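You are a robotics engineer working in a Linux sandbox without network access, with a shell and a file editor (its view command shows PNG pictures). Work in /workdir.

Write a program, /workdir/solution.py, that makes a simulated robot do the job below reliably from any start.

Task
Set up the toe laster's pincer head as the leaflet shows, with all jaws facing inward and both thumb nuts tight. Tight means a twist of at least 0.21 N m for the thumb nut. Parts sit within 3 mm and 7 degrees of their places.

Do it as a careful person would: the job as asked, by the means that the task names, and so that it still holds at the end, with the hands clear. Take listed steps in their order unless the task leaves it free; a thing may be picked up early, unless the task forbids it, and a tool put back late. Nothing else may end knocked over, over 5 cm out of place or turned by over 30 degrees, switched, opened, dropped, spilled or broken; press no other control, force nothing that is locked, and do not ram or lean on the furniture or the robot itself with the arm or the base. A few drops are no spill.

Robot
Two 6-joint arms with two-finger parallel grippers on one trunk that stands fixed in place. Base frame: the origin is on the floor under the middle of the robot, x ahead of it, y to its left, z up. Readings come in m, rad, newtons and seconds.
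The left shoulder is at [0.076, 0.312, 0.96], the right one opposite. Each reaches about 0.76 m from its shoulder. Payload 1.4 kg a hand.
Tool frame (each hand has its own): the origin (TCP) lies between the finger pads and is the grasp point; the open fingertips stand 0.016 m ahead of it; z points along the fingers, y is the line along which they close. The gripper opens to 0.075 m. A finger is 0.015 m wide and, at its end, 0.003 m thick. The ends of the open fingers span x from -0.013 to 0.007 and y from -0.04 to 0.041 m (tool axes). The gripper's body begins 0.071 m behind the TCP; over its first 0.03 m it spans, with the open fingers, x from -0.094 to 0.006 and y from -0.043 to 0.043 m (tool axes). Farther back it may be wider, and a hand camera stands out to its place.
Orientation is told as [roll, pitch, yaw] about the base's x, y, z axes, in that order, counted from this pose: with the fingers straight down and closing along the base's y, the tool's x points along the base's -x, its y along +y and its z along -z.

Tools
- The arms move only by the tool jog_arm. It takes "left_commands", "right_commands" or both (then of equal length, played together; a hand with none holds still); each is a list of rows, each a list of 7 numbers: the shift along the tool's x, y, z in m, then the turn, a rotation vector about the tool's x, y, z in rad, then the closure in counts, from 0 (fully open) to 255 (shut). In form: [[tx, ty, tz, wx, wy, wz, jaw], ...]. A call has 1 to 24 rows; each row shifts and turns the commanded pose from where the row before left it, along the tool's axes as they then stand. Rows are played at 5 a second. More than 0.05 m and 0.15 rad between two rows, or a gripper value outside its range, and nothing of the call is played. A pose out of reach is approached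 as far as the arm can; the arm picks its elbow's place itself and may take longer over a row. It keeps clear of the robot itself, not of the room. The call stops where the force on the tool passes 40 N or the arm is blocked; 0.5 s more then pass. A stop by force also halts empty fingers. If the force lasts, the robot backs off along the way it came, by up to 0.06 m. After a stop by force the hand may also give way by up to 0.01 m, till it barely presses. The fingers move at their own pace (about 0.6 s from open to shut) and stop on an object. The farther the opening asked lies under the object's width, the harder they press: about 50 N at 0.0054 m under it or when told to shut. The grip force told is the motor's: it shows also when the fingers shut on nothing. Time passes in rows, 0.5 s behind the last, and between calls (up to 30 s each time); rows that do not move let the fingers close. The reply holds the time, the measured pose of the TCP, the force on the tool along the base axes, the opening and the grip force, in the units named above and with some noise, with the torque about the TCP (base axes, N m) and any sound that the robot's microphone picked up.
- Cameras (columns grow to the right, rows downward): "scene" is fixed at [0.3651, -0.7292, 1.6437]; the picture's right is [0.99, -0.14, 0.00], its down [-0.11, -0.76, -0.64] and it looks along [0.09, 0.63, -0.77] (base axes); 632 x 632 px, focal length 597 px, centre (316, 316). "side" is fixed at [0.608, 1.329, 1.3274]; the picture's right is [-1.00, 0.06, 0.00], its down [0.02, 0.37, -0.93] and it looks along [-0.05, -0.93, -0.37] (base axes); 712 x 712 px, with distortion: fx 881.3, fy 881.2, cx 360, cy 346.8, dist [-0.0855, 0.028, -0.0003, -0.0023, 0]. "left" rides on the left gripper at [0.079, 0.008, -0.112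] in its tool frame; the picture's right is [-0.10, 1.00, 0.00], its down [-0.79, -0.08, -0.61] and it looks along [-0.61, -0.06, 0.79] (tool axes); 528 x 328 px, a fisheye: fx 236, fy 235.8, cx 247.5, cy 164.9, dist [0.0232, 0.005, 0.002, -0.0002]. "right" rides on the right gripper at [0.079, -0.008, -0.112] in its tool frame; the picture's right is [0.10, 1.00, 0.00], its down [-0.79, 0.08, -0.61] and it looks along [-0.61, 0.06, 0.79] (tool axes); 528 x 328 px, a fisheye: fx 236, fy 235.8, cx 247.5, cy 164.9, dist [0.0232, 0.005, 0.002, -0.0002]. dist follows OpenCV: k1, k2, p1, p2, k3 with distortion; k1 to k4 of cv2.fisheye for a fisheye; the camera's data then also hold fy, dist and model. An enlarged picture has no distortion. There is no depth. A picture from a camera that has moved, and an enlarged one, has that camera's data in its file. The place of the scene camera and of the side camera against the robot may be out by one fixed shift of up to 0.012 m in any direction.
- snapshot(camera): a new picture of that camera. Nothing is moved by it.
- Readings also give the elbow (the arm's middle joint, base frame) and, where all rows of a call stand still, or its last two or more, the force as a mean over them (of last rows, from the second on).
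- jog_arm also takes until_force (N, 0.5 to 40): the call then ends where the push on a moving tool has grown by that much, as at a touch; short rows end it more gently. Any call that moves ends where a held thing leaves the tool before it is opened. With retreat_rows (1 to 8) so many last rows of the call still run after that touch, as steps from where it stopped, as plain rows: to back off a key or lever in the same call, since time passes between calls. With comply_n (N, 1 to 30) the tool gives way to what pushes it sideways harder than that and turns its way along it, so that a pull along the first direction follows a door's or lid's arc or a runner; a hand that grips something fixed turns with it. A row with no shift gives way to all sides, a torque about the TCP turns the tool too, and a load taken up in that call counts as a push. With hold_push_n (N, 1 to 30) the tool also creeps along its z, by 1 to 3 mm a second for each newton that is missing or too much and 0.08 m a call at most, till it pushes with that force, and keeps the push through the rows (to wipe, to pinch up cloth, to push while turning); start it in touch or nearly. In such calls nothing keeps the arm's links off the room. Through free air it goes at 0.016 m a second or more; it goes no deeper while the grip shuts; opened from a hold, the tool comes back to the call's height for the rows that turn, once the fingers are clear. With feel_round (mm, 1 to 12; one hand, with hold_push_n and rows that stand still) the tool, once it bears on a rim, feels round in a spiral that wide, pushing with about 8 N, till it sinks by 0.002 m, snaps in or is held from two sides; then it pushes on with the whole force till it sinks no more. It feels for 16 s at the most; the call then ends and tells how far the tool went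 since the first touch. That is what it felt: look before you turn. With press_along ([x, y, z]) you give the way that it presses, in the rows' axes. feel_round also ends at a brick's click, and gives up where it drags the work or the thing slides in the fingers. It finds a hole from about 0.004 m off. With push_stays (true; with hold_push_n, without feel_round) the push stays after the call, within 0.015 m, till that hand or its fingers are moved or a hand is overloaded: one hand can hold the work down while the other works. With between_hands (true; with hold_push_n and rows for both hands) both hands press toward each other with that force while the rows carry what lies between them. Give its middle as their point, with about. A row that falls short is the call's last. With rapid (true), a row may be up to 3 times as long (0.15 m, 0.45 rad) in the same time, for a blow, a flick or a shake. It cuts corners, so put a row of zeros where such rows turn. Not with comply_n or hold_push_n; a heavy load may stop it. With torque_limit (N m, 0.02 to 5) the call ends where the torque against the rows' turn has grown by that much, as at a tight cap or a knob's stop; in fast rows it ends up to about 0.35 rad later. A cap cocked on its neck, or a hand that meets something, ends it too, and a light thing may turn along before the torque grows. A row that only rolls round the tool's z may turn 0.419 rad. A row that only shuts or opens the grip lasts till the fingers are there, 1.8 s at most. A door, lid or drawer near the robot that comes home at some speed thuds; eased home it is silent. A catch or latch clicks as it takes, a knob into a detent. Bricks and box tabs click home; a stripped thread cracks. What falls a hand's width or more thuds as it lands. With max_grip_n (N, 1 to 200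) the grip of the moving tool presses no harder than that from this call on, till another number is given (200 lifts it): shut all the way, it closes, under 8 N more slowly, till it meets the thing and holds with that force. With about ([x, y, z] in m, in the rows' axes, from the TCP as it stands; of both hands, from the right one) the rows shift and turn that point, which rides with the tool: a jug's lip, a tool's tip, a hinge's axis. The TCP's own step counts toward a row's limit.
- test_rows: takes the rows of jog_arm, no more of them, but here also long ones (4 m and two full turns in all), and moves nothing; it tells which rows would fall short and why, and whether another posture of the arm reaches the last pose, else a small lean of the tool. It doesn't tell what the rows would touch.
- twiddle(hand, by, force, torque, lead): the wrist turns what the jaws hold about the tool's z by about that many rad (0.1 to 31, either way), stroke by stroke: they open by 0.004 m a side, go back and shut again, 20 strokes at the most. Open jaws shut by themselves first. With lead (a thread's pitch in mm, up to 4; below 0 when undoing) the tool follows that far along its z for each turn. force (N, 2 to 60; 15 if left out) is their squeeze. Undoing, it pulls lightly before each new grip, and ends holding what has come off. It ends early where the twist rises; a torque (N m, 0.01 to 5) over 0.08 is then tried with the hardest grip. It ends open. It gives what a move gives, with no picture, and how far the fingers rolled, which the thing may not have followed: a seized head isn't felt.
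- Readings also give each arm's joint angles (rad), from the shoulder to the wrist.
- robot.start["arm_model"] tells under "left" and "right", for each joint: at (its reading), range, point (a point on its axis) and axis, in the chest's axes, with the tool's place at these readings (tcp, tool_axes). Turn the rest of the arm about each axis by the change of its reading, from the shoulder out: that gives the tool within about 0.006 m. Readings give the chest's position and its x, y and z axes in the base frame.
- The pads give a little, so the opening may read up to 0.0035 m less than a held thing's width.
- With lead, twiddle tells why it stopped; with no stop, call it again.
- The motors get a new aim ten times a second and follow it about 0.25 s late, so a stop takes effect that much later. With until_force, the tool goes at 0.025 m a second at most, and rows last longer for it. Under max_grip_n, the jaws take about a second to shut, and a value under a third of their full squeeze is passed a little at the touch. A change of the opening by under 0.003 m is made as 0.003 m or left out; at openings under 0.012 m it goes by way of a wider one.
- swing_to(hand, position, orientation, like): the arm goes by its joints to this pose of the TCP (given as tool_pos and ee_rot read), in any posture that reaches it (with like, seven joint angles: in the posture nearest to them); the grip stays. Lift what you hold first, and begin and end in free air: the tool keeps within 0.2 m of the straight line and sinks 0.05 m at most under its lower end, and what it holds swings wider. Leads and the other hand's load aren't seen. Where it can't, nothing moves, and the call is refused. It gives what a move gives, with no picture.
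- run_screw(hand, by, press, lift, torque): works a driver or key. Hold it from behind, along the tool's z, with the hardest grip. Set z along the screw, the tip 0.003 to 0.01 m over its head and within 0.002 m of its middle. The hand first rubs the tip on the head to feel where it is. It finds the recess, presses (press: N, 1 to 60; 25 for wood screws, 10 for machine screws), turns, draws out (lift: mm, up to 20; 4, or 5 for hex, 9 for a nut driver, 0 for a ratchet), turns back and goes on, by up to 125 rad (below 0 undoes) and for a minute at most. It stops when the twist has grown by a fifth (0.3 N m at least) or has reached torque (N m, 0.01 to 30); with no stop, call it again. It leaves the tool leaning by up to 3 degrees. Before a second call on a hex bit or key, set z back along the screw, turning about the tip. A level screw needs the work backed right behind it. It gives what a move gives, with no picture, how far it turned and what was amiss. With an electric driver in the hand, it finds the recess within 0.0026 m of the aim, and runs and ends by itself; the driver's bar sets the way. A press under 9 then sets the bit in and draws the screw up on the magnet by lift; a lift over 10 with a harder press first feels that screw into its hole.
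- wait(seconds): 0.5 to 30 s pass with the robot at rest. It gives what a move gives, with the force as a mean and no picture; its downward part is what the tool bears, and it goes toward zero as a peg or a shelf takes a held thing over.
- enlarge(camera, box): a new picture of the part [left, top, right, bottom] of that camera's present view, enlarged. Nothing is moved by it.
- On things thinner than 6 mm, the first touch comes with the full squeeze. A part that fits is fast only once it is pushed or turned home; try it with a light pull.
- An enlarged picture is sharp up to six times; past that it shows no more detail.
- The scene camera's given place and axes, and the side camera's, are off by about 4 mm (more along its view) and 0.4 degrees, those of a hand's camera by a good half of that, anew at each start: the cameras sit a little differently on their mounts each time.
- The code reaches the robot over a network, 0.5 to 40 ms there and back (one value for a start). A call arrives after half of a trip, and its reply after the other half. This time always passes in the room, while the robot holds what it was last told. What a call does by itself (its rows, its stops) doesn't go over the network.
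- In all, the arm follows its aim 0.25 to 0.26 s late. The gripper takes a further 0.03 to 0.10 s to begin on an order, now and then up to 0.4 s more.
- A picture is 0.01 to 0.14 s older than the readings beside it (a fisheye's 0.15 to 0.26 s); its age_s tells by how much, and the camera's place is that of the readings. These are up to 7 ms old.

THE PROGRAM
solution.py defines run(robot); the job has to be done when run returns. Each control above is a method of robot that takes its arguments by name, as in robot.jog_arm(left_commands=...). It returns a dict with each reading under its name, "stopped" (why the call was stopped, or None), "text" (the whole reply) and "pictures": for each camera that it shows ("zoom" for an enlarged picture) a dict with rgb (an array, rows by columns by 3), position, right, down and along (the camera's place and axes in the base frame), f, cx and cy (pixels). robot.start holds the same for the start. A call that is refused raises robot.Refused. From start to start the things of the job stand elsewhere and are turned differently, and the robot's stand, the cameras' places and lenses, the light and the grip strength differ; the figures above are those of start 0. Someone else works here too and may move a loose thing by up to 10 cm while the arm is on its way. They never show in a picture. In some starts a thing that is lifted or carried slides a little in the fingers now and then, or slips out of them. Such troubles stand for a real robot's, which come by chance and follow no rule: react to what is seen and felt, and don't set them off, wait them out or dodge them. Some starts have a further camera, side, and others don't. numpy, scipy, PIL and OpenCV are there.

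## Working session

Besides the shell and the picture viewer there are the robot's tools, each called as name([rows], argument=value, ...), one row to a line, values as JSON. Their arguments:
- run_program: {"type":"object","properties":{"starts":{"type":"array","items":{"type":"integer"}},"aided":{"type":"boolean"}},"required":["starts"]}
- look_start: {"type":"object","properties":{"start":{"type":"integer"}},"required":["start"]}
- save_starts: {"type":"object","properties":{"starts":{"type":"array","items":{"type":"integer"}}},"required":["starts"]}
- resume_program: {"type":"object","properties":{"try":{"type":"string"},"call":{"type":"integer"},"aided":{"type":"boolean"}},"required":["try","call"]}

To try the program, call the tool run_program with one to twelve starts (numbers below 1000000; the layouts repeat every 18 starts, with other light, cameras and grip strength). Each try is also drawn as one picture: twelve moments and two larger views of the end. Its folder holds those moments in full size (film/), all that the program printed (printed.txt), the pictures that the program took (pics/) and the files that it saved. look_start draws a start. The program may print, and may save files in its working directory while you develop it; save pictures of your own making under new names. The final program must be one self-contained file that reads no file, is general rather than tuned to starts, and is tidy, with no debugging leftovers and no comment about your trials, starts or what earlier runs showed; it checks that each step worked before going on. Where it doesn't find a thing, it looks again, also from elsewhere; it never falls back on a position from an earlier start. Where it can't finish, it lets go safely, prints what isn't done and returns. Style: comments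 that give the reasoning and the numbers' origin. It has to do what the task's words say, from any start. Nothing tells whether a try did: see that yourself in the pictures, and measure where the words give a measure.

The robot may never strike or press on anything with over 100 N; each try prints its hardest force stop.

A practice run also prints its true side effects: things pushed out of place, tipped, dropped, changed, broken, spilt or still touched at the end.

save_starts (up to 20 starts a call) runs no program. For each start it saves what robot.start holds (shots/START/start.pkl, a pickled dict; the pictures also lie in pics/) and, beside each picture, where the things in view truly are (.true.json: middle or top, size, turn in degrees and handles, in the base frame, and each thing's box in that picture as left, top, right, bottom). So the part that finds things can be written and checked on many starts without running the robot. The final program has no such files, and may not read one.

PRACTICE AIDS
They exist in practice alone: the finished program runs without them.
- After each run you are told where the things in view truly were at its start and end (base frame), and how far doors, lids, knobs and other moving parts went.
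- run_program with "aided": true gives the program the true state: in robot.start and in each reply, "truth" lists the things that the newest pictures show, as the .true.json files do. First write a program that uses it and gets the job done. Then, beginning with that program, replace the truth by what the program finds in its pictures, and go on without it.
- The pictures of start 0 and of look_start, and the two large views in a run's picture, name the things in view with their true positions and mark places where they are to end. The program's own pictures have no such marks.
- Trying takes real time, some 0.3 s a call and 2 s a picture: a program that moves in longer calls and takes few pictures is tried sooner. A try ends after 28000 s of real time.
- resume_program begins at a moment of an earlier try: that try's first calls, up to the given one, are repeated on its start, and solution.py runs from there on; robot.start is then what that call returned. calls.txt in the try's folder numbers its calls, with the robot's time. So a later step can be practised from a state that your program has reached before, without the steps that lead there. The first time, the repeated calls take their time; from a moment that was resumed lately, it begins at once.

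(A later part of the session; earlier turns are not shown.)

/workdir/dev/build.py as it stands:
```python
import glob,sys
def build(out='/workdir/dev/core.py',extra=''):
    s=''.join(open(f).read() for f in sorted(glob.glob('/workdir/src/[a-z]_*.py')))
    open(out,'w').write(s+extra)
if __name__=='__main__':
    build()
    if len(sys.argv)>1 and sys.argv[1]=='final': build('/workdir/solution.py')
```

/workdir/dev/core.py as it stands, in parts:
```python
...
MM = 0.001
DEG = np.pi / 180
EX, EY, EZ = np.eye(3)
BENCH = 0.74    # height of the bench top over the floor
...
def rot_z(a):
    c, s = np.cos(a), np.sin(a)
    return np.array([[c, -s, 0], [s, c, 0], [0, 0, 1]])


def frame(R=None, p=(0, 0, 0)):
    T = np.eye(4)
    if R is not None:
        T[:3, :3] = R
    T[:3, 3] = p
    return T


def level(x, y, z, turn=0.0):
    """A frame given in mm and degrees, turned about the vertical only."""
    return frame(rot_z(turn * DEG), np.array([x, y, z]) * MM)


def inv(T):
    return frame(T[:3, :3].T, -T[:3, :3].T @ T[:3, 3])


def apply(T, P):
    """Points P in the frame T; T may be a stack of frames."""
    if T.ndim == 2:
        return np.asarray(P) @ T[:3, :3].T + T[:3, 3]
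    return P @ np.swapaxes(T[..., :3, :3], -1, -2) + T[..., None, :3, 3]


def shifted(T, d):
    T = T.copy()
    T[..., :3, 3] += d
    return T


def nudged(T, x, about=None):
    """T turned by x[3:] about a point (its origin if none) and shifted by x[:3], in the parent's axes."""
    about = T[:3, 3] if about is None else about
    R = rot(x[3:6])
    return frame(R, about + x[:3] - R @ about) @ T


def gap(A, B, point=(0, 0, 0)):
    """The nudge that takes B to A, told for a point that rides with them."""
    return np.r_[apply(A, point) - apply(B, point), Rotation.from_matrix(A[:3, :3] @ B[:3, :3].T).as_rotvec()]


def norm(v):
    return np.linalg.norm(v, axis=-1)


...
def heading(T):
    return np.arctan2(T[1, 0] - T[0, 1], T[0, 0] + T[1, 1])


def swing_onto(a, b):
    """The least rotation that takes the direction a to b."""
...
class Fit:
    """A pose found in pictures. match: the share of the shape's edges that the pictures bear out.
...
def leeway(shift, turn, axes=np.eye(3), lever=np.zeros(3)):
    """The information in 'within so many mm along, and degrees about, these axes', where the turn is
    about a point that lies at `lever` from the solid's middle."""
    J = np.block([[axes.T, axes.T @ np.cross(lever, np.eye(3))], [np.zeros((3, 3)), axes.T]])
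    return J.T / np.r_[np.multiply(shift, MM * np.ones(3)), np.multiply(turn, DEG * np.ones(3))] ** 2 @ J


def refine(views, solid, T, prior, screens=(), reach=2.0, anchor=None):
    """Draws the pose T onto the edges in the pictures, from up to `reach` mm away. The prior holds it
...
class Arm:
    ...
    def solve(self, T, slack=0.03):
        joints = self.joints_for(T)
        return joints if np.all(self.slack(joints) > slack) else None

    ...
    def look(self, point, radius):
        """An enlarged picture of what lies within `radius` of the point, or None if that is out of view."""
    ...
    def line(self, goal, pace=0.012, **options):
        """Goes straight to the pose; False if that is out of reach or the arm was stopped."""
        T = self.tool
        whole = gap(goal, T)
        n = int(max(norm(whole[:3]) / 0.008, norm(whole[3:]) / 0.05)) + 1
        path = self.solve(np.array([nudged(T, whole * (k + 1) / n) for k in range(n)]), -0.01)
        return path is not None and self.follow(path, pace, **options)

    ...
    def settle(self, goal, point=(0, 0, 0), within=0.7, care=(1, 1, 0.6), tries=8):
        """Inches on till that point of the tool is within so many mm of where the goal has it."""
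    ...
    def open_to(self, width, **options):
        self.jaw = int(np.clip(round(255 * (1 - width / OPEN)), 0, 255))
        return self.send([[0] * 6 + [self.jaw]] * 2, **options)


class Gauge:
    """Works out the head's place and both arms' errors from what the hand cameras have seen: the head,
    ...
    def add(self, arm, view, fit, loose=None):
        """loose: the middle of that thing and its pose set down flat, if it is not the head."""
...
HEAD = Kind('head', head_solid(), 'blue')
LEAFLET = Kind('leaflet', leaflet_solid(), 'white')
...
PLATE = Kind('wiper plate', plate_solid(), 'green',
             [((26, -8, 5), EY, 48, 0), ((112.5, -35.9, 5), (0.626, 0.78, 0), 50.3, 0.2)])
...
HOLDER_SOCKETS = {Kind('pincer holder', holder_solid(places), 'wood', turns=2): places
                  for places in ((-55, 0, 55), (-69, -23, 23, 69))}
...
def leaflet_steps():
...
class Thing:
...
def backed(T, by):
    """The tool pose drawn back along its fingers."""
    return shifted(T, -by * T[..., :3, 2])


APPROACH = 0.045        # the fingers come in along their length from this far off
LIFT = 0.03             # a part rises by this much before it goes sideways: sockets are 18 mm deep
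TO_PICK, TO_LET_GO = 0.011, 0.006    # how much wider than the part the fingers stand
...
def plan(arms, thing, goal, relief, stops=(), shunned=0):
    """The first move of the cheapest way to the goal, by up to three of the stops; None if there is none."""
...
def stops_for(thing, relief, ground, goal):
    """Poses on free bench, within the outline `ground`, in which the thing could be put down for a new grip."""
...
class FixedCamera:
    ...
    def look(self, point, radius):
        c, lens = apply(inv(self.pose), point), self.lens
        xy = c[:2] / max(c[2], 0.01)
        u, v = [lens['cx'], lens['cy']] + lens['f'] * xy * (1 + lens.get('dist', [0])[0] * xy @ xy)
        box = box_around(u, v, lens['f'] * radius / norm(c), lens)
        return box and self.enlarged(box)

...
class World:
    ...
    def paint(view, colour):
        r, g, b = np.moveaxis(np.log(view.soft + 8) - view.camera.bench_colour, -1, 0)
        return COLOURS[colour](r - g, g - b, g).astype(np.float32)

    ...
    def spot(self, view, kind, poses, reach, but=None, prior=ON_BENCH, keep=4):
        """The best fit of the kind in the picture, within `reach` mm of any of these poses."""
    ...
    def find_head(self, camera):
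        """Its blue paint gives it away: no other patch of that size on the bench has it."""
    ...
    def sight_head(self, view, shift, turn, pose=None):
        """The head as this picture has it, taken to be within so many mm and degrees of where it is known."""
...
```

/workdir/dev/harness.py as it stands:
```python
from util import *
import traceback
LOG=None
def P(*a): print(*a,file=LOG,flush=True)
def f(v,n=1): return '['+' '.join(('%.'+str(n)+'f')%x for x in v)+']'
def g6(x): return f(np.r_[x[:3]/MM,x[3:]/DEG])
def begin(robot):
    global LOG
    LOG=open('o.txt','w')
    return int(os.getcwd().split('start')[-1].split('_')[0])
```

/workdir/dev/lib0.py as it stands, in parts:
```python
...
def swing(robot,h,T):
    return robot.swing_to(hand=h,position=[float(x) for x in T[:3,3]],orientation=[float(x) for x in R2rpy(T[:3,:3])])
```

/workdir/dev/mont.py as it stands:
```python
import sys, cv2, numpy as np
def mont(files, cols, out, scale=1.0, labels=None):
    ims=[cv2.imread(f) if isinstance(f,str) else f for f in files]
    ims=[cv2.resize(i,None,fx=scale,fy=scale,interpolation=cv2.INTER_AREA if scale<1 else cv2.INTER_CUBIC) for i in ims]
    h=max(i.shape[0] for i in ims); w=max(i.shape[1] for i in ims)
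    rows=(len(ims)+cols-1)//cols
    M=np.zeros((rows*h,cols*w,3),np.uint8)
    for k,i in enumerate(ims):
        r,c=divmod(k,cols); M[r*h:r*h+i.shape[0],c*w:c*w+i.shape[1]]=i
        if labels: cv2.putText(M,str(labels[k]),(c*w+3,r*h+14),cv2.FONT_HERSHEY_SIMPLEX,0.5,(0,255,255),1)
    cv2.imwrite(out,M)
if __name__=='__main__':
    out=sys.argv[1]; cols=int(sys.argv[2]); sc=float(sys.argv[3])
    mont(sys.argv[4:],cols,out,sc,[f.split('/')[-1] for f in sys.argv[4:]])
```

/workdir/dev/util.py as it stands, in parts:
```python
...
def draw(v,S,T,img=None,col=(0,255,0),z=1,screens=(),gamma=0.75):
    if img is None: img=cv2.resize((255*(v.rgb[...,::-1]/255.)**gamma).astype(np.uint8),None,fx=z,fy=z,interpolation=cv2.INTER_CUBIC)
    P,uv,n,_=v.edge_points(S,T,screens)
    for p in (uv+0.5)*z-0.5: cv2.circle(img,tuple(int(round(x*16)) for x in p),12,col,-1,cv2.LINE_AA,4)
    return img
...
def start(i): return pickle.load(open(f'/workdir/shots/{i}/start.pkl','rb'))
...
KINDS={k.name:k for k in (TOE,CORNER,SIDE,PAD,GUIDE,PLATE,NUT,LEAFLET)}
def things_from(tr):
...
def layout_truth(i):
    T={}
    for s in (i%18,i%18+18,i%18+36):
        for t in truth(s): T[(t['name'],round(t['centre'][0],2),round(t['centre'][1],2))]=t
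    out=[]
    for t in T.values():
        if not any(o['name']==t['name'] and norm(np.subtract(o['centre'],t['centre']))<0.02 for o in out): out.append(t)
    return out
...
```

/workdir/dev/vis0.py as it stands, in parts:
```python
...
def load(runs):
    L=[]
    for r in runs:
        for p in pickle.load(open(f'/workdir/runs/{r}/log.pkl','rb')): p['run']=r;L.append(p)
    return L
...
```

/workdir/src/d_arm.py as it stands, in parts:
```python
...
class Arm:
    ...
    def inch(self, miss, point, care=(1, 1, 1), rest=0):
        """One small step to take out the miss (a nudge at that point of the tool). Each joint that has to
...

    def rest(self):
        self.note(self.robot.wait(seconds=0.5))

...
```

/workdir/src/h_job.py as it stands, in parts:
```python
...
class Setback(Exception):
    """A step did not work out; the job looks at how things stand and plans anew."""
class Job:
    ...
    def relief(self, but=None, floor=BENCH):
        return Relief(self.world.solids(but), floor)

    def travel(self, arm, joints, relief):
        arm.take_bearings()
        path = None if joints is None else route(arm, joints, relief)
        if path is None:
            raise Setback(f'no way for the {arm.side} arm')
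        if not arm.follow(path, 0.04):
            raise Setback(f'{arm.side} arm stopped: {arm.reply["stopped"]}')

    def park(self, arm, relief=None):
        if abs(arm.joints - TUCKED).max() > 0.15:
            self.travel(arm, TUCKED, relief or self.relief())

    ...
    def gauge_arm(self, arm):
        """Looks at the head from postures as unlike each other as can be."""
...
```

```bash
cd /workdir; cat >> src/h_job.py <<'E'

    # ---- picking

    def sight(self, arm, thing):
        """The thing as the hand camera has it, if it is about where it was known to be."""
        kind, world = thing.kind, self.world
        view = arm.look(thing.middle, kind.solid.radius + 0.02)
        if view is None:
            return Fit(thing.pose)
        turns = (0,) if len(kind.alike) > 2 else (0, -7, 7)
        poses = [nudged(thing.pose, np.r_[0, 0, 0, 0, 0, a * DEG], thing.middle) for a in turns]
        fit = world.spot(view, kind, poses, 14, thing, leeway([20, 20, 2.5], [1, 1, 20]))
        if fit.score > 0.5 and not thing.seated and thing.flat is not None:
            self.gauge.add(arm, view, fit, (kind.solid.middle, thing.flat(fit.pose)))
        return fit

    def pick(self, move):
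        arm, thing = move.arm, move.thing
        thing.pose = move.start
        arm.open_to(move.width + TO_PICK)
        self.travel(arm, arm.solve(backed(thing.pose @ move.grip, APPROACH), 0), self.relief())
        fit = self.sight(arm, thing)
        if fit.score < SURE:
            raise Setback(f'the {thing.kind.name} is not where it was')
        if len(thing.kind.alike) > 2:
            fit.pose = fit.pose @ level(0, 0, 0, heading(inv(fit.pose) @ thing.pose) / DEG)
        moved, thing.pose = gap(fit.pose, thing.pose, thing.kind.solid.middle), fit.pose
        tool = thing.pose @ move.grip
        if norm(moved[:3]) > 2 * MM or norm(moved[3:]) > 2 * DEG:
            arm.line(backed(tool, APPROACH - 0.008), rest=0)
        if not arm.line(shifted(tool, 2 * MM * EZ)):
            raise Setback(f'the fingers did not get to the {thing.kind.name}')
        arm.settle(tool, (0, 0, 0.01), within=1.2, care=(1, 1, 1), tries=4)
        arm.open_to(0, max_grip_n=GRIP_FORCE)
        if abs(arm.width + 1.5 * MM - move.width) > 5 * MM:
            arm.open_to(move.width + TO_PICK)
            arm.line(backed(tool, APPROACH))
            raise Setback(f'the fingers missed the {thing.kind.name}')
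        # Shutting squares the part up between the pads.
        grip, planned = inv(arm.tool) @ thing.pose, inv(move.grip)
        pinch = apply(move.grip, (0, 0, 0.008))
        square = swing_onto(grip[:3, :3] @ move.grip[:3, 1], EY)
        grip = nudged(grip, np.r_[0, -apply(grip, pinch)[1], 0, Rotation.from_matrix(square).as_rotvec()], apply(grip, pinch))
        arm.load, arm.grip = thing, grip
        if not arm.line(shifted(arm.tool, LIFT * EZ)):
            raise Setback(f'the {thing.kind.name} did not come up')
        self.sight_load(arm)

    def sight_load(self, arm):
        """How the load sits in the fingers. Between the pads it can only slide and swing."""
        thing, tool = arm.load, arm.tool
        solid, T = thing.kind.solid, tool @ arm.grip
        view = arm.look(apply(T, solid.middle), solid.radius + 0.012)
        prior = leeway([2.5, 0.7, 2.5], [1, 4, 1], tool[:3, :3], tool[:3, 3] - apply(T, solid.middle))
        screens = self.world.screens(view, thing)
        fit = self.world.judge(view, thing.kind, refine([view], solid, T, prior, screens, 3), self.world.paint(view, thing.kind.colour), screens)
        arm.grip = inv(tool) @ fit.pose
        return fit

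    # ---- placing

    def let_go(self, arm, pose):
        thing, tool = arm.load, arm.tool
        arm.open_to(arm.held_width + TO_LET_GO)
        thing.pose, arm.load = pose, None
        if not arm.line(backed(tool, APPROACH)):
            arm.line(shifted(tool, LIFT * EZ))

    def put_down(self, move):
        arm = move.arm
        self.travel(arm, arm.solve(shifted(move.end, LIFT * EZ) @ inv(arm.grip), 0), self.relief())
        self.sight_load(arm)
        tool = move.end @ inv(arm.grip)
        arm.line(shifted(tool, 4 * MM * EZ))
        arm.settle(shifted(tool, 3 * MM * EZ), arm.grip[:3, 3], within=1.5, tries=3)
        arm.line(shifted(arm.tool, (tool[2, 3] - arm.tool[2, 3] - 1 * MM) * EZ))
        pose = arm.tool @ arm.grip
        self.let_go(arm, shifted(move.end, (pose - move.end)[:3, 3] * [1, 1, 0]))

    def insert(self, move, seat):
        arm, world = move.arm, self.world
        place = inv(world.head.pose) @ move.end

        def over(head, height):
            return shifted(head @ place, (seat.depth + height) * EZ) @ inv(arm.grip)

        head = world.head.pose
        self.travel(arm, arm.solve(over(head, 12 * MM), 0), self.relief())
        for height in (4 * MM, 2 * MM):
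            self.sight_load(arm)
            view = arm.look(apply(arm.tool, (0, 0, 0.05)), 0.2)
            fit = world.sight_head(view, 1.5, 0.3)
            head = fit.pose
            if height > 3 * MM:
                arm.line(over(head, height))
                arm.settle(over(head, height), arm.grip[:3, 3], within=1.2)
        arm.settle(over(head, 2 * MM), arm.grip[:3, 3])
        arm.line(over(head, -4 * MM), pace=0.006)
        arm.line(over(head, -seat.depth + 1 * MM), pace=0.008)
        self.let_go(arm, move.end)


SURE = 0.35
GRIP_FORCE = 40
E
python3 - <<'E'
s=open('/workdir/src/h_job.py').read()
s=s.replace("arm.load, arm.grip = thing, grip","arm.load, arm.grip, arm.held_width = thing, grip, move.width")
s=s.replace('''        if fit.score > 0.5 and not thing.seated and thing.flat is not None:
            self.gauge.add(arm, view, fit, (kind.solid.middle, thing.flat(fit.pose)))
''','')
open('/workdir/src/h_job.py','w').write(s)
E
cd dev; python3 build.py; cat >> harness.py <<'E'
class Tracer:
    """dev-only wrappers: log and draw what the job does"""
    def __init__(s,job):
        s.job=job;s.n=0;s.t0=time.time();w=job.world;s.quiet=False
        oj=w.judge
        def judge(view,kind,fit,paint,screens):
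            fit=oj(view,kind,fit,paint,screens);fit.view,fit.screens,fit.kind=view,screens,kind;return fit
        w.judge=judge
        osh=w.sight_head
        def sh(view,shift,turn,pose=None):
            fit=osh(view,shift,turn,pose)
            if shift<5:
                a=view.camera;img=draw(view,HEAD.solid,fit.pose,screens=w.screens(view,w.head))
                if getattr(a,'load',None): draw(view,a.load.kind.solid,a.tool@a.grip,img,(0,0,255),screens=w.screens(view,a.load))
                P('   head',s.save(img),'m%.2f'%fit.match,fit.points,g6(gap(fit.pose,w.head.pose,HEAD.solid.middle)))
            return fit
        w.sight_head=sh
        os_=job.sight
        def sight(arm,thing,*a,**k):
            before=thing.pose;fit=os_(arm,thing,*a,**k);P('   sight',s.show(fit),g6(gap(fit.pose,before,thing.kind.solid.middle)));return fit
        job.sight=sight
        ol=job.sight_load
        def sl(arm,*a,**k):
            g=arm.grip;fit=ol(arm,*a,**k);P('   load',s.show(fit),g6(gap(arm.grip,g)),'w%.1f'%(arm.width/MM));return fit
        job.sight_load=sl
    def save(s,img):
        s.n+=1;cv2.imwrite('v%03d.jpg'%s.n,img);return 'v%03d'%s.n
    def show(s,fit):
        if not hasattr(fit,'view'): return 'nofit'
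        return s.save(draw(fit.view,fit.kind.solid,fit.pose,screens=fit.screens))+' s%.2f m%.2f f%.2f n%d'%(fit.score,fit.match,fit.fill,fit.points)
def trace_arm(arm):
    for name in ('line','settle'):
        def wrap(name=name,o=getattr(arm,name)):
            def fn(goal,*a,**k):
                r=o(goal,*a,**k);pt=arm.grip[:3,3] if arm.load else (0,0,0)
                P('     ',name,int(bool(r)),g6(gap(goal,arm.tool,pt)),'F',f(arm.reply[arm.side+'_force'],0),arm.reply['stopped'] or '');return r
            return fn
        setattr(arm,name,wrap())
def calibrated(robot,S):
    """calibration is cached per start, as it is deterministic enough for probing"""
    job=Job(robot);w=job.world;fn=f'/workdir/dev/cal/{S}.pkl'
    tr=things_from(layout_truth(S))
    if os.path.exists(fn):
        head,guess,errs,rows,cols,lags=pickle.load(open(fn,'rb'))
        w.head=Thing(HEAD,head);w.things=[w.head];job.gauge=Gauge(job.arms,head,HEAD.solid.middle);job.gauge.guess=guess
        job.gauge.sightings=[(job.arms[r[0]],)+r[1:] for r in rows]
        for a,e,c,l in zip(job.arms,errs,cols,lags): a.errors,a.bench_colour,a.lag=e,c,l
        w.things+=tr
        for a in job.arms: job.park(a)
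    else:
        fit=w.find_head(w.cameras[0])
        w.head=Thing(HEAD,frame(rot_z(heading(fit.pose)),(*fit.pose[:2,3],BENCH)));w.things=[w.head]+[t for t in tr if t.kind is LEAFLET]
        job.gauge=Gauge(job.arms,w.head.pose,HEAD.solid.middle)
        for a in job.arms: job.park(a,job.relief(floor=BENCH+.085))
        for a in job.arms: job.gauge_arm(a)
        os.makedirs('/workdir/dev/cal',exist_ok=True);g=job.gauge
        pickle.dump((g.head,g.guess,[a.errors for a in job.arms],[(job.arms.index(r[0]),)+r[1:] for r in g.sightings],[a.bench_colour for a in job.arms],[a.lag for a in job.arms]),open(fn,'wb'))
        w.things+=[t for t in tr if t.kind is not LEAFLET]
    h=w.head.pose;true=frame(None,(round((h[0,3]-.385)/.05)*.05+.385,round(h[1,3]/.05)*.05,BENCH));job.fix=h@inv(true)
    for t in w.things[1:]: t.pose=job.fix@t.pose
    P('head',h[:2,3],heading(h)/DEG)
    return job
def best_move(job,seat):
    w=job.world;goal=w.head.pose@seat.pose
    Pp=np.vstack([apply(t.pose,t.kind.solid.corners)[:,:2] for t in w.things]);ground=Pp[ConvexHull(Pp).vertices]
    cand=[t for t in w.things if t.kind is seat.kind and not t.seated and (seat.kind is not PLATE or t.pose[2,2]*goal[2,2]>0)]
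    rel={t:job.relief(t) for t in cand}
    ms=[m for t in cand if (m:=plan(job.arms,t,goal,rel[t]))]
    if not ms or min(m.cost for m in ms)>4.5: ms+=[m for t in cand if (m:=plan(job.arms,t,goal,rel[t],stops_for(t,rel[t],ground,goal)))]
    return min(ms,key=lambda m:m.cost) if ms else None
def do_seat(job,seat):
    for it in range(4):
        m=best_move(job,seat)
        if m is None: P('NO PLAN',seat.kind.name);return
        tl=lambda T:np.degrees(np.arccos(-(T@m.grip)[2,2]))
        P(seat.kind.name,m.arm.side,'cost %.1f tilt %.0f>%.0f'%(m.cost,tl(m.start),tl(m.end)),'seat' if m.last else 'stop',m.end[:2,3],'t%.0f'%m.arm.reply['time'])
        for a in job.arms:
            if a is not m.arm: job.park(a)
        job.pick(m)
        if not m.last: job.put_down(m);continue
        job.insert(m,seat);m.thing.seated=True;job.sight(m.arm,m.thing);return
E
cat > /workdir/solution.py <<'E'
import sys
sys.path.insert(0,'/workdir/dev')
from harness import *
def run(robot):
    S=begin(robot);job=calibrated(robot,S);Tracer(job)
    for a in job.arms: trace_arm(a)
    try:
        for seat in leaflet_steps()[:4]: do_seat(job,seat)
    except Exception: P(traceback.format_exc())
E
```

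```text
(no output)
```

run_program(starts=[5], aided=true)

```text
start 5: the program ran to its end; ended at 265 s after 174 calls; force stops 0; side effects: none; picture: runs/013_start5/film.png
truly, at the start (base frame, m): toe pincer middle [0.309, -0.224, 0.777], turned -58.0 degrees; corner pincer middle [0.465, 0.298, 0.777], turned 146.0 degrees; corner pincer middle [0.36, -0.437, 0.777], turned 40.0 degrees; side pincer middle [0.221, 0.323, 0.783], turned -85.0 degrees; side pincer middle [0.27, -0.263, 0.783], turned -89.0 degrees; side pincer middle [0.23, 0.232, 0.783], turned -85.0 degrees; side pincer middle [0.234, 0.186, 0.783], turned -85.0 degrees; insole pad middle [0.428, 0.17, 0.75], turned 79.0 degrees; last guide middle [0.232, -0.483, 0.759], turned 79.0 degrees; wiper plate middle [0.365, 0.365, 0.745], turned 173.0 degrees; wiper plate middle [0.506, -0.315, 0.745], turned 96.0 degrees; thumb nut middle [0.443, 0.232, 0.748], turned -90.0 degrees; thumb nut middle [0.201, -0.33, 0.748], turned 71.0 degrees; pincer holder middle [0.232, 0.255, 0.75], turned -85.0 degrees; pincer holder middle [0.276, -0.318, 0.75], turned -89.0 degrees; leaflet middle [0.66, 0.028, 0.873], turned -93.0 degrees
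truly, at the end (base frame, m): toe pincer middle [0.448, -0.05, 0.789], turned -90.0 degrees; corner pincer middle [0.432, -0.085, 0.789], turned -138.0 degrees; corner pincer middle [0.432, -0.016, 0.789], turned -43.0 degrees; side pincer middle [0.221, 0.323, 0.783], turned -85.0 degrees; side pincer middle [0.395, 0.003, 0.789], turned -13.0 degrees; side pincer middle [0.23, 0.232, 0.783], turned -85.0 degrees; side pincer middle [0.234, 0.186, 0.783], turned -85.0 degrees; insole pad middle [0.428, 0.17, 0.75], turned 79.0 degrees; last guide middle [0.232, -0.483, 0.759], turned 79.0 degrees; wiper plate middle [0.365, 0.365, 0.745], turned 173.0 degrees; wiper plate middle [0.506, -0.315, 0.745], turned 96.0 degrees; thumb nut middle [0.443, 0.232, 0.748], turned -90.0 degrees; thumb nut middle [0.201, -0.33, 0.748], turned 71.0 degrees; leaflet middle [0.66, 0.028, 0.873], turned -93.0 degrees; pincer holder middle [0.232, 0.255, 0.75], turned -85.0 degrees; pincer holder middle [0.275, -0.319, 0.75], turned -88.0 degrees
```

```bash
cd /workdir/runs/013_start5; head -42 o.txt; grep -v "^      " o.txt | tail -20; python3 ../../dev/mont.py ../../view/a.png 4 0.8 v00[1-4].jpg v007.jpg v009.jpg v010.jpg v011.jpg
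```

```text
head [ 0.39  -0.043] 0.2544022275149411
toe pincer right cost 0.1 tilt 10>10 seat [ 0.458 -0.043] t105
   sight v001 s0.67 m0.69 f0.85 n370 [0.3 0.1 -0.6 0.2 -0.2 0.3]
      line 1 [0.2 0.7 -0.3 0.2 -0.1 0.1] F [1 -1 0] 
      settle 1 [0.2 0.1 0.0 0.0 -0.3 -0.2] F [1 0 -0] 
      line 1 [4.5 0.7 4.3 0.2 -0.9 -0.3] F [-1 -0 -2] 
   load v002 s0.61 m0.64 f0.73 n396 [-0.6 -0.5 0.5 0.4 -0.0 0.1] w25.6
   load v003 s0.68 m0.71 f0.72 n411 [0.0 0.2 0.3 -0.2 0.2 -0.1] w25.6
   head v004 m0.89 1256 [1.3 1.7 -0.2 0.3 -0.3 0.0]
      line 1 [0.9 0.8 0.3 0.0 -0.4 -0.0] F [1 0 -1] 
      settle 1 [0.9 0.8 0.3 0.0 -0.4 -0.0] F [1 0 -1] 
   load v005 s0.69 m0.71 f0.72 n411 [-0.0 0.2 -0.1 -0.1 -0.0 -0.1] w25.6
   head v006 m0.90 1252 [1.0 1.1 -0.7 0.2 -0.3 0.0]
      settle 1 [0.1 0.4 0.7 -0.1 -0.1 0.2] F [0 0 -2] 
      line 1 [0.1 -0.4 -0.0 -0.1 -0.0 0.0] F [0 -0 -1] 
      line 1 [0.5 -0.1 1.2 -0.0 -0.1 0.0] F [0 0 -1] 
      line 1 [0.1 0.2 4.9 0.3 -0.6 -0.0] F [-0 -0 -0] 
   sight v007 s0.75 m0.78 f0.85 n360 [3.0 2.0 -2.0 -0.0 0.1 -0.2]
corner pincer right cost 4.0 tilt 24>24 seat [ 0.44  -0.005] t135
   sight v008 s0.71 m0.73 f0.82 n434 [-0.9 1.0 -3.0 0.3 -0.0 -0.3]
      line 1 [0.1 -0.4 -1.1 0.3 -0.1 0.1] F [0 -1 1] 
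      line 1 [-1.2 0.7 -2.1 0.5 0.3 0.1] F [-0 -0 0] 
      settle 0 [-0.2 0.8 -0.8 0.3 0.1 0.0] F [-0 -1 -0] 
      line 1 [-0.1 0.3 5.2 -0.0 -0.0 -0.0] F [0 0 -3] 
   load v009 s0.71 m0.74 f0.92 n393 [-0.3 -1.8 0.1 1.8 0.1 0.3] w18.0
   load v010 s0.70 m0.73 f0.76 n378 [0.2 -0.2 -0.6 0.1 -0.2 0.1] w18.0
   head v011 m0.84 1162 [1.1 1.0 0.3 0.2 -0.2 0.1]
      line 1 [5.3 3.1 4.3 0.6 -1.0 -0.1] F [1 1 -2] 
      settle 0 [0.6 0.3 -0.4 0.0 -0.2 0.0] F [1 1 -1] 
   load v012 s0.67 m0.70 f0.77 n386 [-0.1 0.0 0.3 -0.0 0.0 0.1] w18.0
   head v013 m0.84 1150 [1.1 1.5 0.6 0.2 -0.2 0.0]
      settle 1 [0.0 0.1 -0.2 0.0 -0.2 0.1] F [1 1 -2] 
      line 1 [2.3 2.4 -1.3 0.3 -0.4 -0.1] F [0 -0 2] 
      line 1 [0.8 0.4 0.8 0.0 -0.0 0.1] F [1 1 -2] 
      line 1 [0.6 0.7 1.1 0.0 -0.2 0.0] F [1 1 0] 
   sight v014 s0.72 m0.75 f0.64 n339 [1.2 2.2 -0.4 0.2 -0.1 0.2]
corner pincer left cost 4.2 tilt 36>36 seat [ 0.44  -0.081] t58
   sight v015 s0.71 m0.73 f0.76 n490 [1.0 -0.8 -0.8 0.1 -0.4 0.6]
      line 1 [0.8 0.2 -1.1 0.0 -0.1 0.1] F [-0 -0 1] 
      settle 1 [-0.6 -0.2 0.6 -0.0 -0.1 -0.2] F [-0 0 -0] 
      line 1 [2.3 -1.1 5.9 -0.2 -0.9 -0.1] F [-1 -0 -2] 
   load v016 s0.68 m0.70 f0.76 n453 [1.3 -1.6 -1.1 1.6 2.0 -0.5] w18.4
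   head v011 m0.84 1162 [1.1 1.0 0.3 0.2 -0.2 0.1]
   load v012 s0.67 m0.70 f0.77 n386 [-0.1 0.0 0.3 -0.0 0.0 0.1] w18.0
   head v013 m0.84 1150 [1.1 1.5 0.6 0.2 -0.2 0.0]
   sight v014 s0.72 m0.75 f0.64 n339 [1.2 2.2 -0.4 0.2 -0.1 0.2]
corner pincer left cost 4.2 tilt 36>36 seat [ 0.44  -0.081] t58
   sight v015 s0.71 m0.73 f0.76 n490 [1.0 -0.8 -0.8 0.1 -0.4 0.6]
   load v016 s0.68 m0.70 f0.76 n453 [1.3 -1.6 -1.1 1.6 2.0 -0.5] w18.4
   load v017 s0.73 m0.76 f0.72 n454 [-1.5 -0.3 1.1 -0.1 -2.1 -0.4] w18.4
   head v018 m0.51 1136 [0.1 0.5 1.3 0.1 -0.2 0.3]
   load v019 s0.66 m0.68 f0.72 n453 [1.6 0.2 -1.2 -0.0 1.9 0.2] w18.4
   head v020 m0.80 1128 [0.7 0.3 0.9 -0.0 0.0 0.2]
   sight v021 s0.69 m0.72 f0.73 n409 [1.7 0.9 -0.9 0.1 0.4 -0.6]
side pincer right cost 0.7 tilt 10>10 seat [0.401 0.014] t192
   sight v022 s0.65 m0.81 f0.45 n376 [1.7 -0.3 -3.9 -0.1 0.6 1.5]
   load v023 s0.70 m0.74 f0.58 n329 [0.3 0.0 -1.8 0.1 0.1 -0.8] w16.0
   load v024 s0.68 m0.72 f0.59 n333 [0.3 0.1 -1.0 -0.3 -0.3 -0.3] w16.0
   head v025 m0.82 1156 [1.2 1.6 -0.5 0.3 -0.3 0.1]
   load v026 s0.73 m0.76 f0.62 n341 [0.0 0.1 -0.2 -0.1 -0.1 -0.0] w16.0
   head v027 m0.83 1100 [0.8 1.4 -0.5 0.3 -0.2 0.1]
   sight v028 s0.65 m0.75 f0.51 n370 [1.6 4.2 -2.6 0.1 -0.6 1.1]
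```

View /workdir/view/a.png

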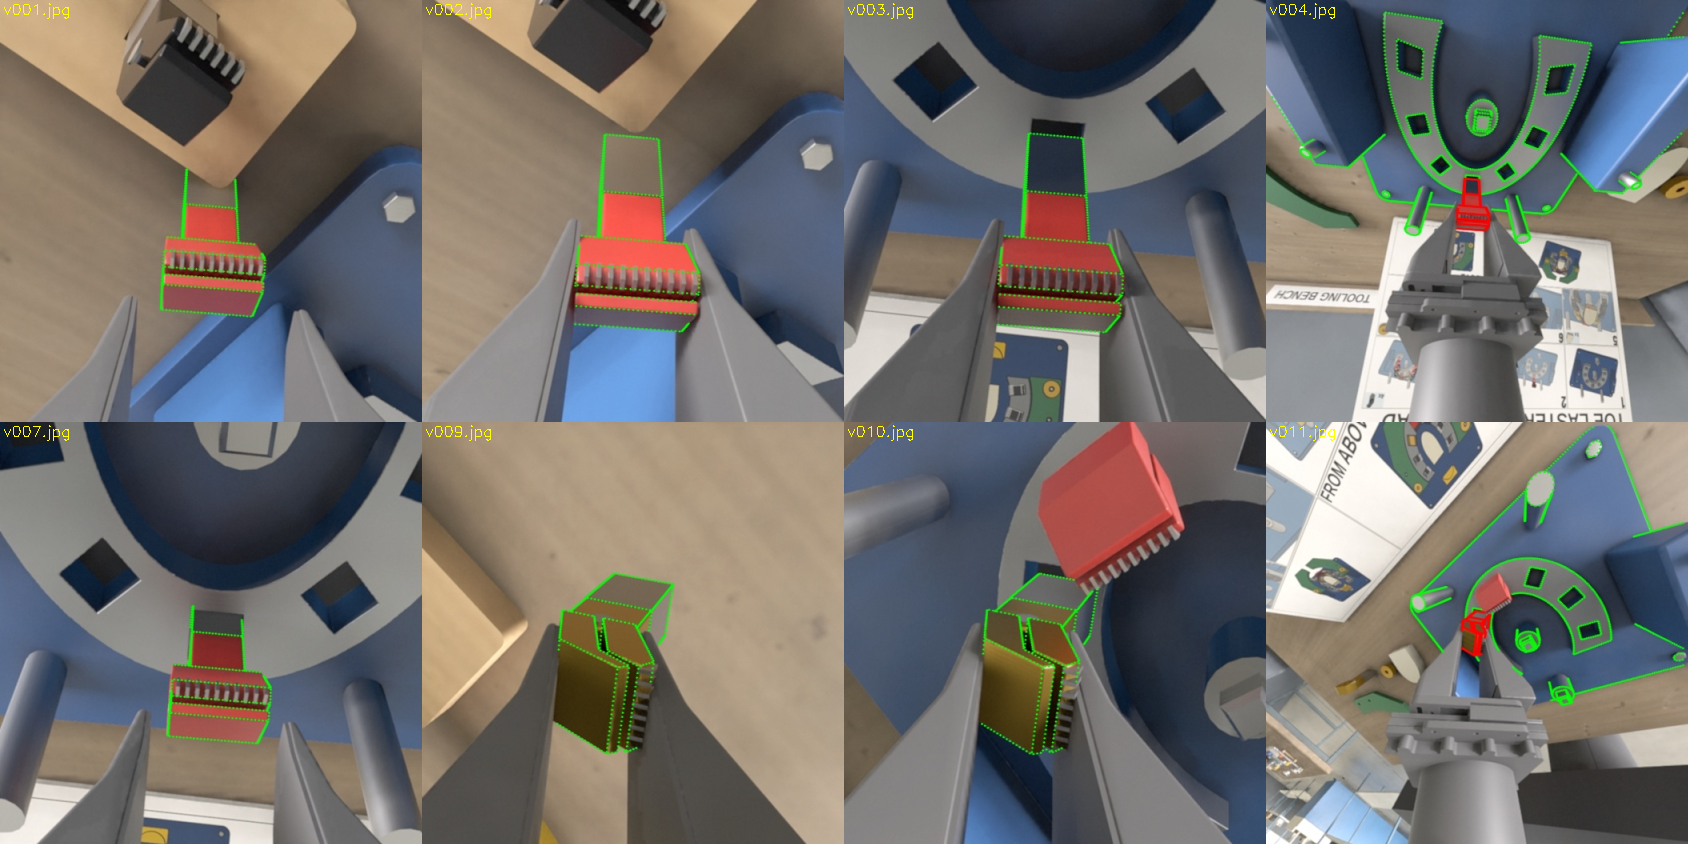

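```bash
cd /workdir/runs/013_start5; ls pics/*.png | wc -l; python3 - <<'E'
import glob,cv2,sys
sys.path.insert(0,'/workdir/dev')
from mont import mont
import numpy as np
fs=sorted(glob.glob('pics/*zoom.png'))[-28:]
ims=[]
for k in (7,14,21,22,23,27):
    im=cv2.imread(fs[k]);im=(255*(im/255.)**0.6).astype(np.uint8);ims.append(im[110:450,95:435])
mont(ims,3,'/workdir/view/a.png',1.7)
E
```

```text
51
```

View /workdir/view/a.png

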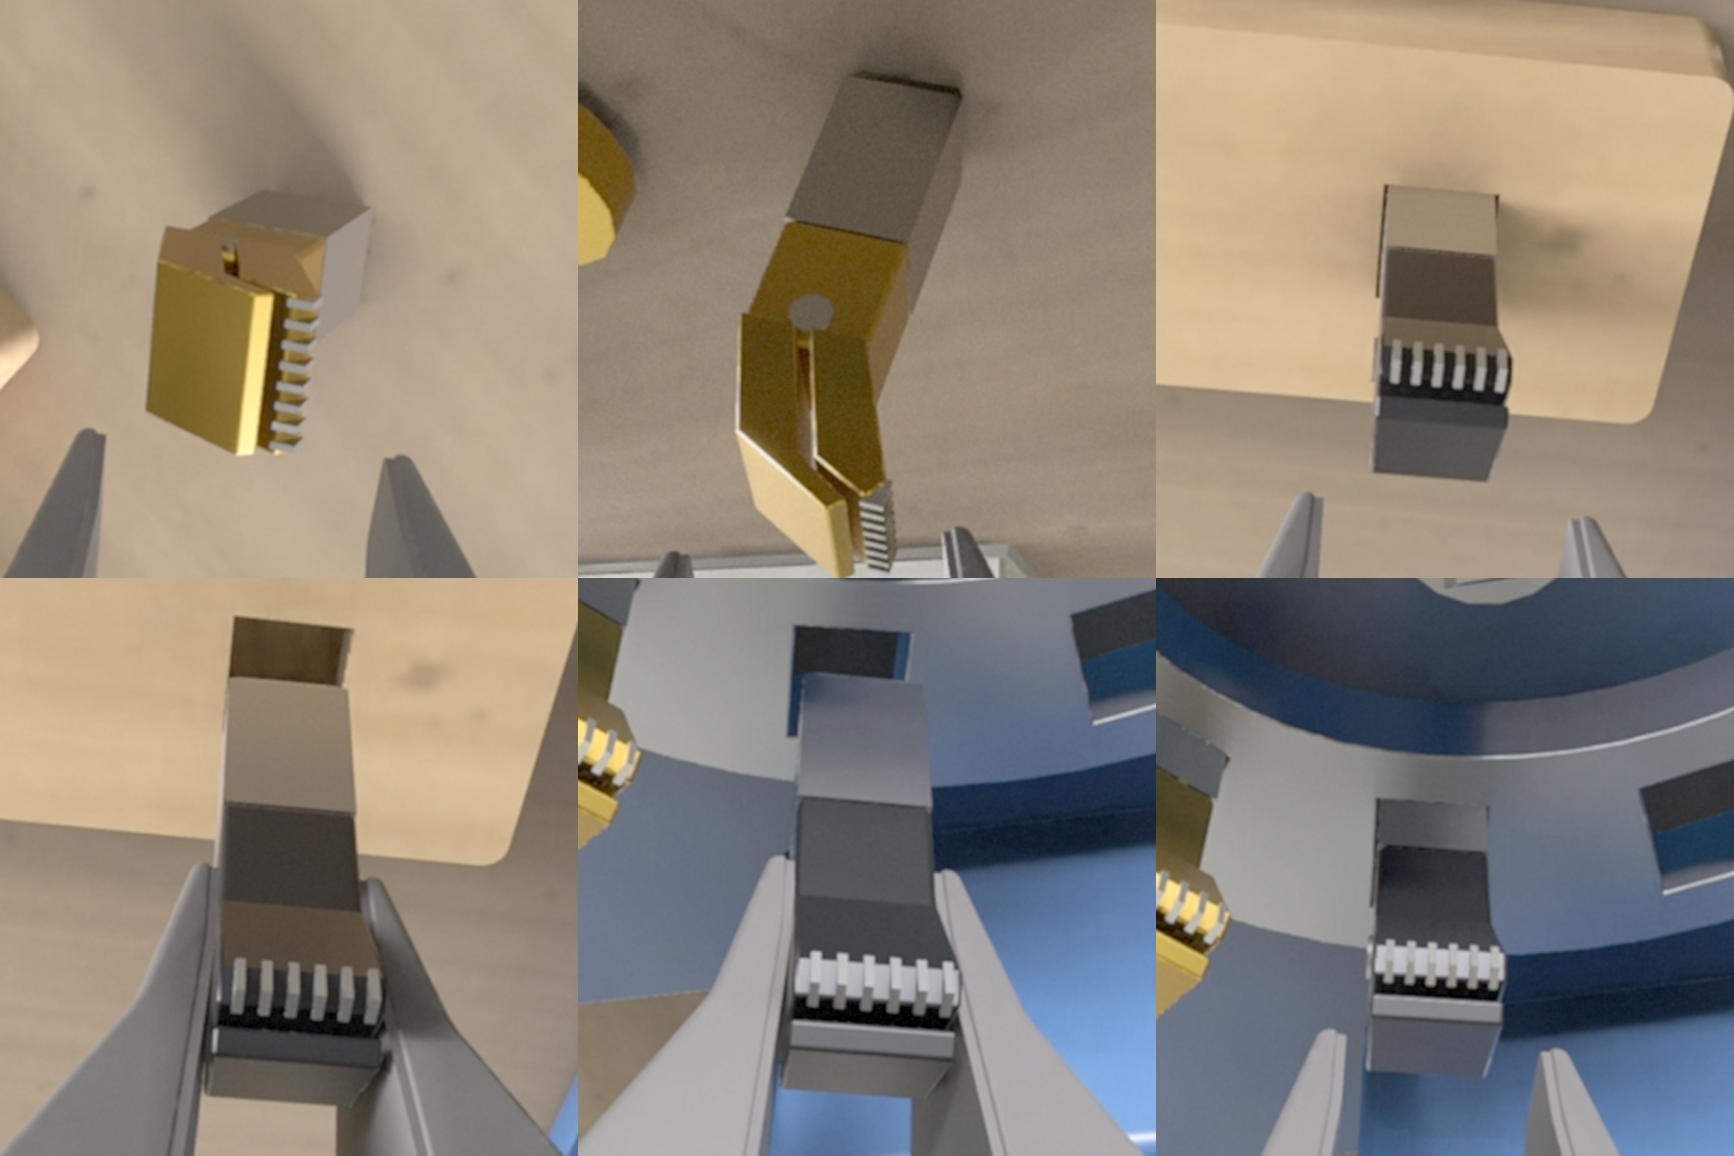

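```bash
cd /workdir; python3 - <<'E'
s=open('src/d_arm.py').read()
s=s.replace('''    def rest(self):''','''    def sink(self, goal, point, step=3 * MM):
        """Inches straight down till that point of the tool is at the goal; gives how far short it stuck."""
        stalls = 0
        while True:
            miss = gap(goal, self.tool, point)
            left, miss[2] = -miss[2], max(miss[2], -step)
            if left < 1 * MM or stalls == 3 or not self.inch(miss, point):
                return max(left, 0)
            stalls = stalls + 1 if left + gap(goal, self.tool, point)[2] < -0.25 * miss[2] else 0

    def rest(self):''')
open('src/d_arm.py','w').write(s)
s=open('src/h_job.py').read()
s=s.replace("view = arm.look(apply(arm.tool, (0, 0, 0.05)), 0.2)","view = arm.look(apply(arm.tool, (0.01, 0, 0.05)), 0.13)")
s=s.replace('''        arm.line(over(head, -4 * MM), pace=0.006)
''','''        arm.sink(over(head, -5 * MM), arm.grip[:3, 3])
''')
open('src/h_job.py','w').write(s)
s=open('dev/harness.py').read()
s=s.replace("for name in ('line','settle'):","for name in ('line','settle','sink'):").replace("name,int(bool(r)),","name,'%.1f'%(r*1000) if name=='sink' else int(bool(r)),")
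s+='''
def snap_state(job,fn):
    w=job.world;g=job.gauge
    pickle.dump(dict(things=[(t.kind.name,t.pose,t.seated) for t in w.things],arms=[(a.errors,a.bench_colour,a.lag,a.drift,a.jaw,a.mount,a.lens) for a in job.arms],
       gauge=(g.head,g.guess,[(job.arms.index(r[0]),)+r[1:] for r in g.sightings])),open(fn,'wb'))
def resumed(robot,fn,S):
    d=pickle.load(open(fn,'rb'));pics=start(S)['pictures'];robot.start['pictures']=pics
    job=Job(robot);w=job.world
    w.things=[]
    for name,T,seated in d['things']:
        k=HEAD if name=='head' else list(HOLDER_SOCKETS)[int(T[1,3]>0)] if name=='pincer holder' else KINDS[name]
        w.things.append(Thing(k,T));w.things[-1].seated=seated
    w.head=w.things[0]
    for a,r in zip(job.arms,d['arms']): a.errors,a.bench_colour,a.lag,a.drift,a.jaw,a.mount,a.lens=r
    job.gauge=Gauge(job.arms,d['gauge'][0],HEAD.solid.middle);job.gauge.guess=d['gauge'][1];job.gauge.sightings=[(job.arms[r[0]],)+r[1:] for r in d['gauge'][2]]
    return job
'''
open('dev/harness.py','w').write(s)
E
cd dev; python3 build.py
cat > /workdir/solution.py <<'E'
import sys
sys.path.insert(0,'/workdir/dev')
from harness import *
def run(robot):
    S=begin(robot);job=calibrated(robot,S);Tracer(job)
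    for a in job.arms: trace_arm(a)
    try:
        for k,seat in enumerate(leaflet_steps()[:11]):
            do_seat(job,seat);snap_state(job,f's{k}.pkl');P('STATE',k,max(a.reply['time'] for a in job.arms))
    except Exception: P(traceback.format_exc())
E
```

```text
(no output)
```

run_program(starts=[5], aided=true)

```text
start 5: the program ran to its end; ended at 183 s after 143 calls; force stops 0; side effects: none; picture: runs/014_start5/film.png
truly, at the start (base frame, m): toe pincer middle [0.309, -0.224, 0.777], turned -58.0 degrees; corner pincer middle [0.465, 0.298, 0.777], turned 146.0 degrees; corner pincer middle [0.36, -0.437, 0.777], turned 40.0 degrees; side pincer middle [0.221, 0.323, 0.783], turned -85.0 degrees; side pincer middle [0.27, -0.263, 0.783], turned -89.0 degrees; side pincer middle [0.23, 0.232, 0.783], turned -85.0 degrees; side pincer middle [0.234, 0.186, 0.783], turned -85.0 degrees; insole pad middle [0.428, 0.17, 0.75], turned 79.0 degrees; last guide middle [0.232, -0.483, 0.759], turned 79.0 degrees; wiper plate middle [0.365, 0.365, 0.745], turned 173.0 degrees; wiper plate middle [0.506, -0.315, 0.745], turned 96.0 degrees; thumb nut middle [0.443, 0.232, 0.748], turned -90.0 degrees; thumb nut middle [0.201, -0.33, 0.748], turned 71.0 degrees; pincer holder middle [0.232, 0.255, 0.75], turned -85.0 degrees; pincer holder middle [0.276, -0.318, 0.75], turned -89.0 degrees; leaflet middle [0.66, 0.028, 0.873], turned -93.0 degrees
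truly, at the end (base frame, m): toe pincer middle [0.448, -0.05, 0.789], turned -90.0 degrees; corner pincer middle [0.432, -0.085, 0.789], turned -138.0 degrees; corner pincer middle [0.432, -0.016, 0.789], turned -43.0 degrees; side pincer middle [0.221, 0.323, 0.783], turned -85.0 degrees; side pincer middle [0.395, 0.003, 0.789], turned -14.0 degrees; side pincer middle [0.23, 0.232, 0.783], turned -85.0 degrees; side pincer middle [0.234, 0.186, 0.783], turned -85.0 degrees; insole pad middle [0.428, 0.17, 0.75], turned 79.0 degrees; last guide middle [0.232, -0.483, 0.759], turned 79.0 degrees; wiper plate middle [0.365, 0.365, 0.745], turned 173.0 degrees; wiper plate middle [0.506, -0.315, 0.745], turned 96.0 degrees; thumb nut middle [0.443, 0.232, 0.748], turned -90.0 degrees; thumb nut middle [0.201, -0.33, 0.748], turned 71.0 degrees; pincer holder middle [0.232, 0.255, 0.75], turned -85.0 degrees; pincer holder middle [0.275, -0.319, 0.75], turned -88.0 degrees
```

```bash
cd /workdir/runs/014_start5; grep -E "sink|STATE|cost" o.txt; tail -12 o.txt
```

```text
toe pincer right cost 0.1 tilt 10>10 seat [ 0.458 -0.043] t10
      sink 0.0 [0.6 0.2 1.6 -0.0 0.1 -0.0] F [0 0 -2] 
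STATE 0 44.8
corner pincer right cost 4.0 tilt 24>24 seat [ 0.44  -0.005] t45
      sink 0.8 [-0.2 -0.4 -0.8 -0.2 -0.2 0.0] F [-2 -2 -0] 
STATE 1 87.9
corner pincer left cost 4.2 tilt 36>36 seat [ 0.44  -0.081] t4
      sink 0.0 [1.0 -0.9 1.2 -0.1 0.2 -0.0] F [1 -2 -0] 
STATE 2 133.1
side pincer right cost 0.7 tilt 10>10 seat [0.401 0.014] t98
      sink 0.0 [-0.1 -0.3 1.4 -0.6 -0.0 -0.1] F [1 1 -1] 
STATE 3 171.1
side pincer left cost 0.9 tilt 20>20 seat [ 0.402 -0.101] t140
    do_seat(job,seat);snap_state(job,f's{k}.pkl');P('STATE',k,max(a.reply['time'] for a in job.arms))
   sight v029 s0.35 m0.68 f0.17 n291 [0.8 1.1 -2.0 0.0 0.7 0.2]
Traceback (most recent call last):
  File "solution.py", line 9, in run
    do_seat(job,seat);snap_state(job,f's{k}.pkl');P('STATE',k,max(a.reply['time'] for a in job.arms))
    ~~~~~~~^^^^^^^^^^
  File "/workdir/dev/harness.py", line 89, in do_seat
    job.pick(m)
    ~~~~~~~~^^^
  File "/workdir/dev/core.py", line 1455, in pick
    raise Setback(f'the {thing.kind.name} is not where it was')
core.Setback: the side pincer is not where it was
```

```bash
cd /workdir; sed -i 's/^SURE = 0.35/SURE = 0.22/' src/h_job.py; (cd dev; python3 build.py); grep -n -B2 -A3 " 171\.[0-9]" runs/014_start5/calls.txt | cut -c1-120 | head -20
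cat > /workdir/solution.py <<'E'
import sys
sys.path.insert(0,'/workdir/dev')
from harness import *
def run(robot):
    S=begin(robot);job=resumed(robot,'/workdir/runs/014_start5/s3.pkl',5);Tracer(job)
    for a in job.arms: trace_arm(a)
    try:
        for k,seat in list(enumerate(leaflet_steps()))[4:11]:
            do_seat(job,seat);snap_state(job,f's{k}.pkl');P('STATE',k,max(a.reply['time'] for a in job.arms))
    except Exception: P(traceback.format_exc())
E
tail -12 runs/014_start5/calls.txt | cut -c1-100
```

```text
135-135 168.2 s jog_arm
136-136 169.2 s jog_arm
137:137 171.1 s jog_arm
138:138 171.1 s enlarge
139-139 177.2 s jog_arm
140-140 178.5 s jog_arm
141-141 179.4 s jog_arm
132 165.4 s jog_arm
133 166.1 s jog_arm
134 166.9 s jog_arm
135 168.2 s jog_arm
136 169.2 s jog_arm
137 171.1 s jog_arm
138 171.1 s enlarge
139 177.2 s jog_arm
140 178.5 s jog_arm
141 179.4 s jog_arm
142 183.4 s jog_arm
143 183.5 s enlarge
```

resume_program(try="014_start5", call=137, aided=true)

```text
start 5: the program ran to its end; ended at 185 s after 7 calls; force stops 0; side effects: none; picture: runs/015_start5/film.png
truly, at the start (base frame, m): toe pincer middle [0.309, -0.224, 0.777], turned -58.0 degrees; corner pincer middle [0.465, 0.298, 0.777], turned 146.0 degrees; corner pincer middle [0.36, -0.437, 0.777], turned 40.0 degrees; side pincer middle [0.221, 0.323, 0.783], turned -85.0 degrees; side pincer middle [0.27, -0.263, 0.783], turned -89.0 degrees; side pincer middle [0.23, 0.232, 0.783], turned -85.0 degrees; side pincer middle [0.234, 0.186, 0.783], turned -85.0 degrees; insole pad middle [0.428, 0.17, 0.75], turned 79.0 degrees; last guide middle [0.232, -0.483, 0.759], turned 79.0 degrees; wiper plate middle [0.365, 0.365, 0.745], turned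 173.0 degrees; wiper plate middle [0.506, -0.315, 0.745], turned 96.0 degrees; thumb nut middle [0.443, 0.232, 0.748], turned -90.0 degrees; thumb nut middle [0.201, -0.33, 0.748], turned 71.0 degrees; pincer holder middle [0.232, 0.255, 0.75], turned -85.0 degrees; pincer holder middle [0.276, -0.318, 0.75], turned -89.0 degrees; leaflet middle [0.66, 0.028, 0.873], turned -93.0 degrees
truly, at the end (base frame, m): toe pincer middle [0.448, -0.05, 0.789], turned -90.0 degrees; corner pincer middle [0.432, -0.085, 0.789], turned -138.0 degrees; corner pincer middle [0.432, -0.016, 0.789], turned -43.0 degrees; side pincer middle [0.221, 0.323, 0.783], turned -85.0 degrees; side pincer middle [0.395, 0.003, 0.789], turned -14.0 degrees; side pincer middle [0.23, 0.232, 0.783], turned -85.0 degrees; side pincer middle [0.234, 0.186, 0.783], turned -85.0 degrees; insole pad middle [0.428, 0.17, 0.75], turned 79.0 degrees; last guide middle [0.232, -0.483, 0.759], turned 79.0 degrees; wiper plate middle [0.365, 0.365, 0.745], turned 173.0 degrees; wiper plate middle [0.506, -0.315, 0.745], turned 96.0 degrees; thumb nut middle [0.443, 0.232, 0.748], turned -90.0 degrees; thumb nut middle [0.201, -0.33, 0.748], turned 71.0 degrees; pincer holder middle [0.232, 0.255, 0.75], turned -85.0 degrees; pincer holder middle [0.275, -0.319, 0.75], turned -88.0 degrees
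```

```bash
cd /workdir/runs/015_start5; cat o.txt | grep -v "^  File\|^    [~a-z]"; cp v001.jpg ../../view/a.jpg
```

```text
side pincer left cost 0.9 tilt 20>20 seat [ 0.402 -0.101] t171
   sight v001 s0.21 m0.47 f0.11 n291 [5.8 1.5 0.2 -0.2 -0.4 0.5]
Traceback (most recent call last):
core.Setback: the side pincer is not where it was
```

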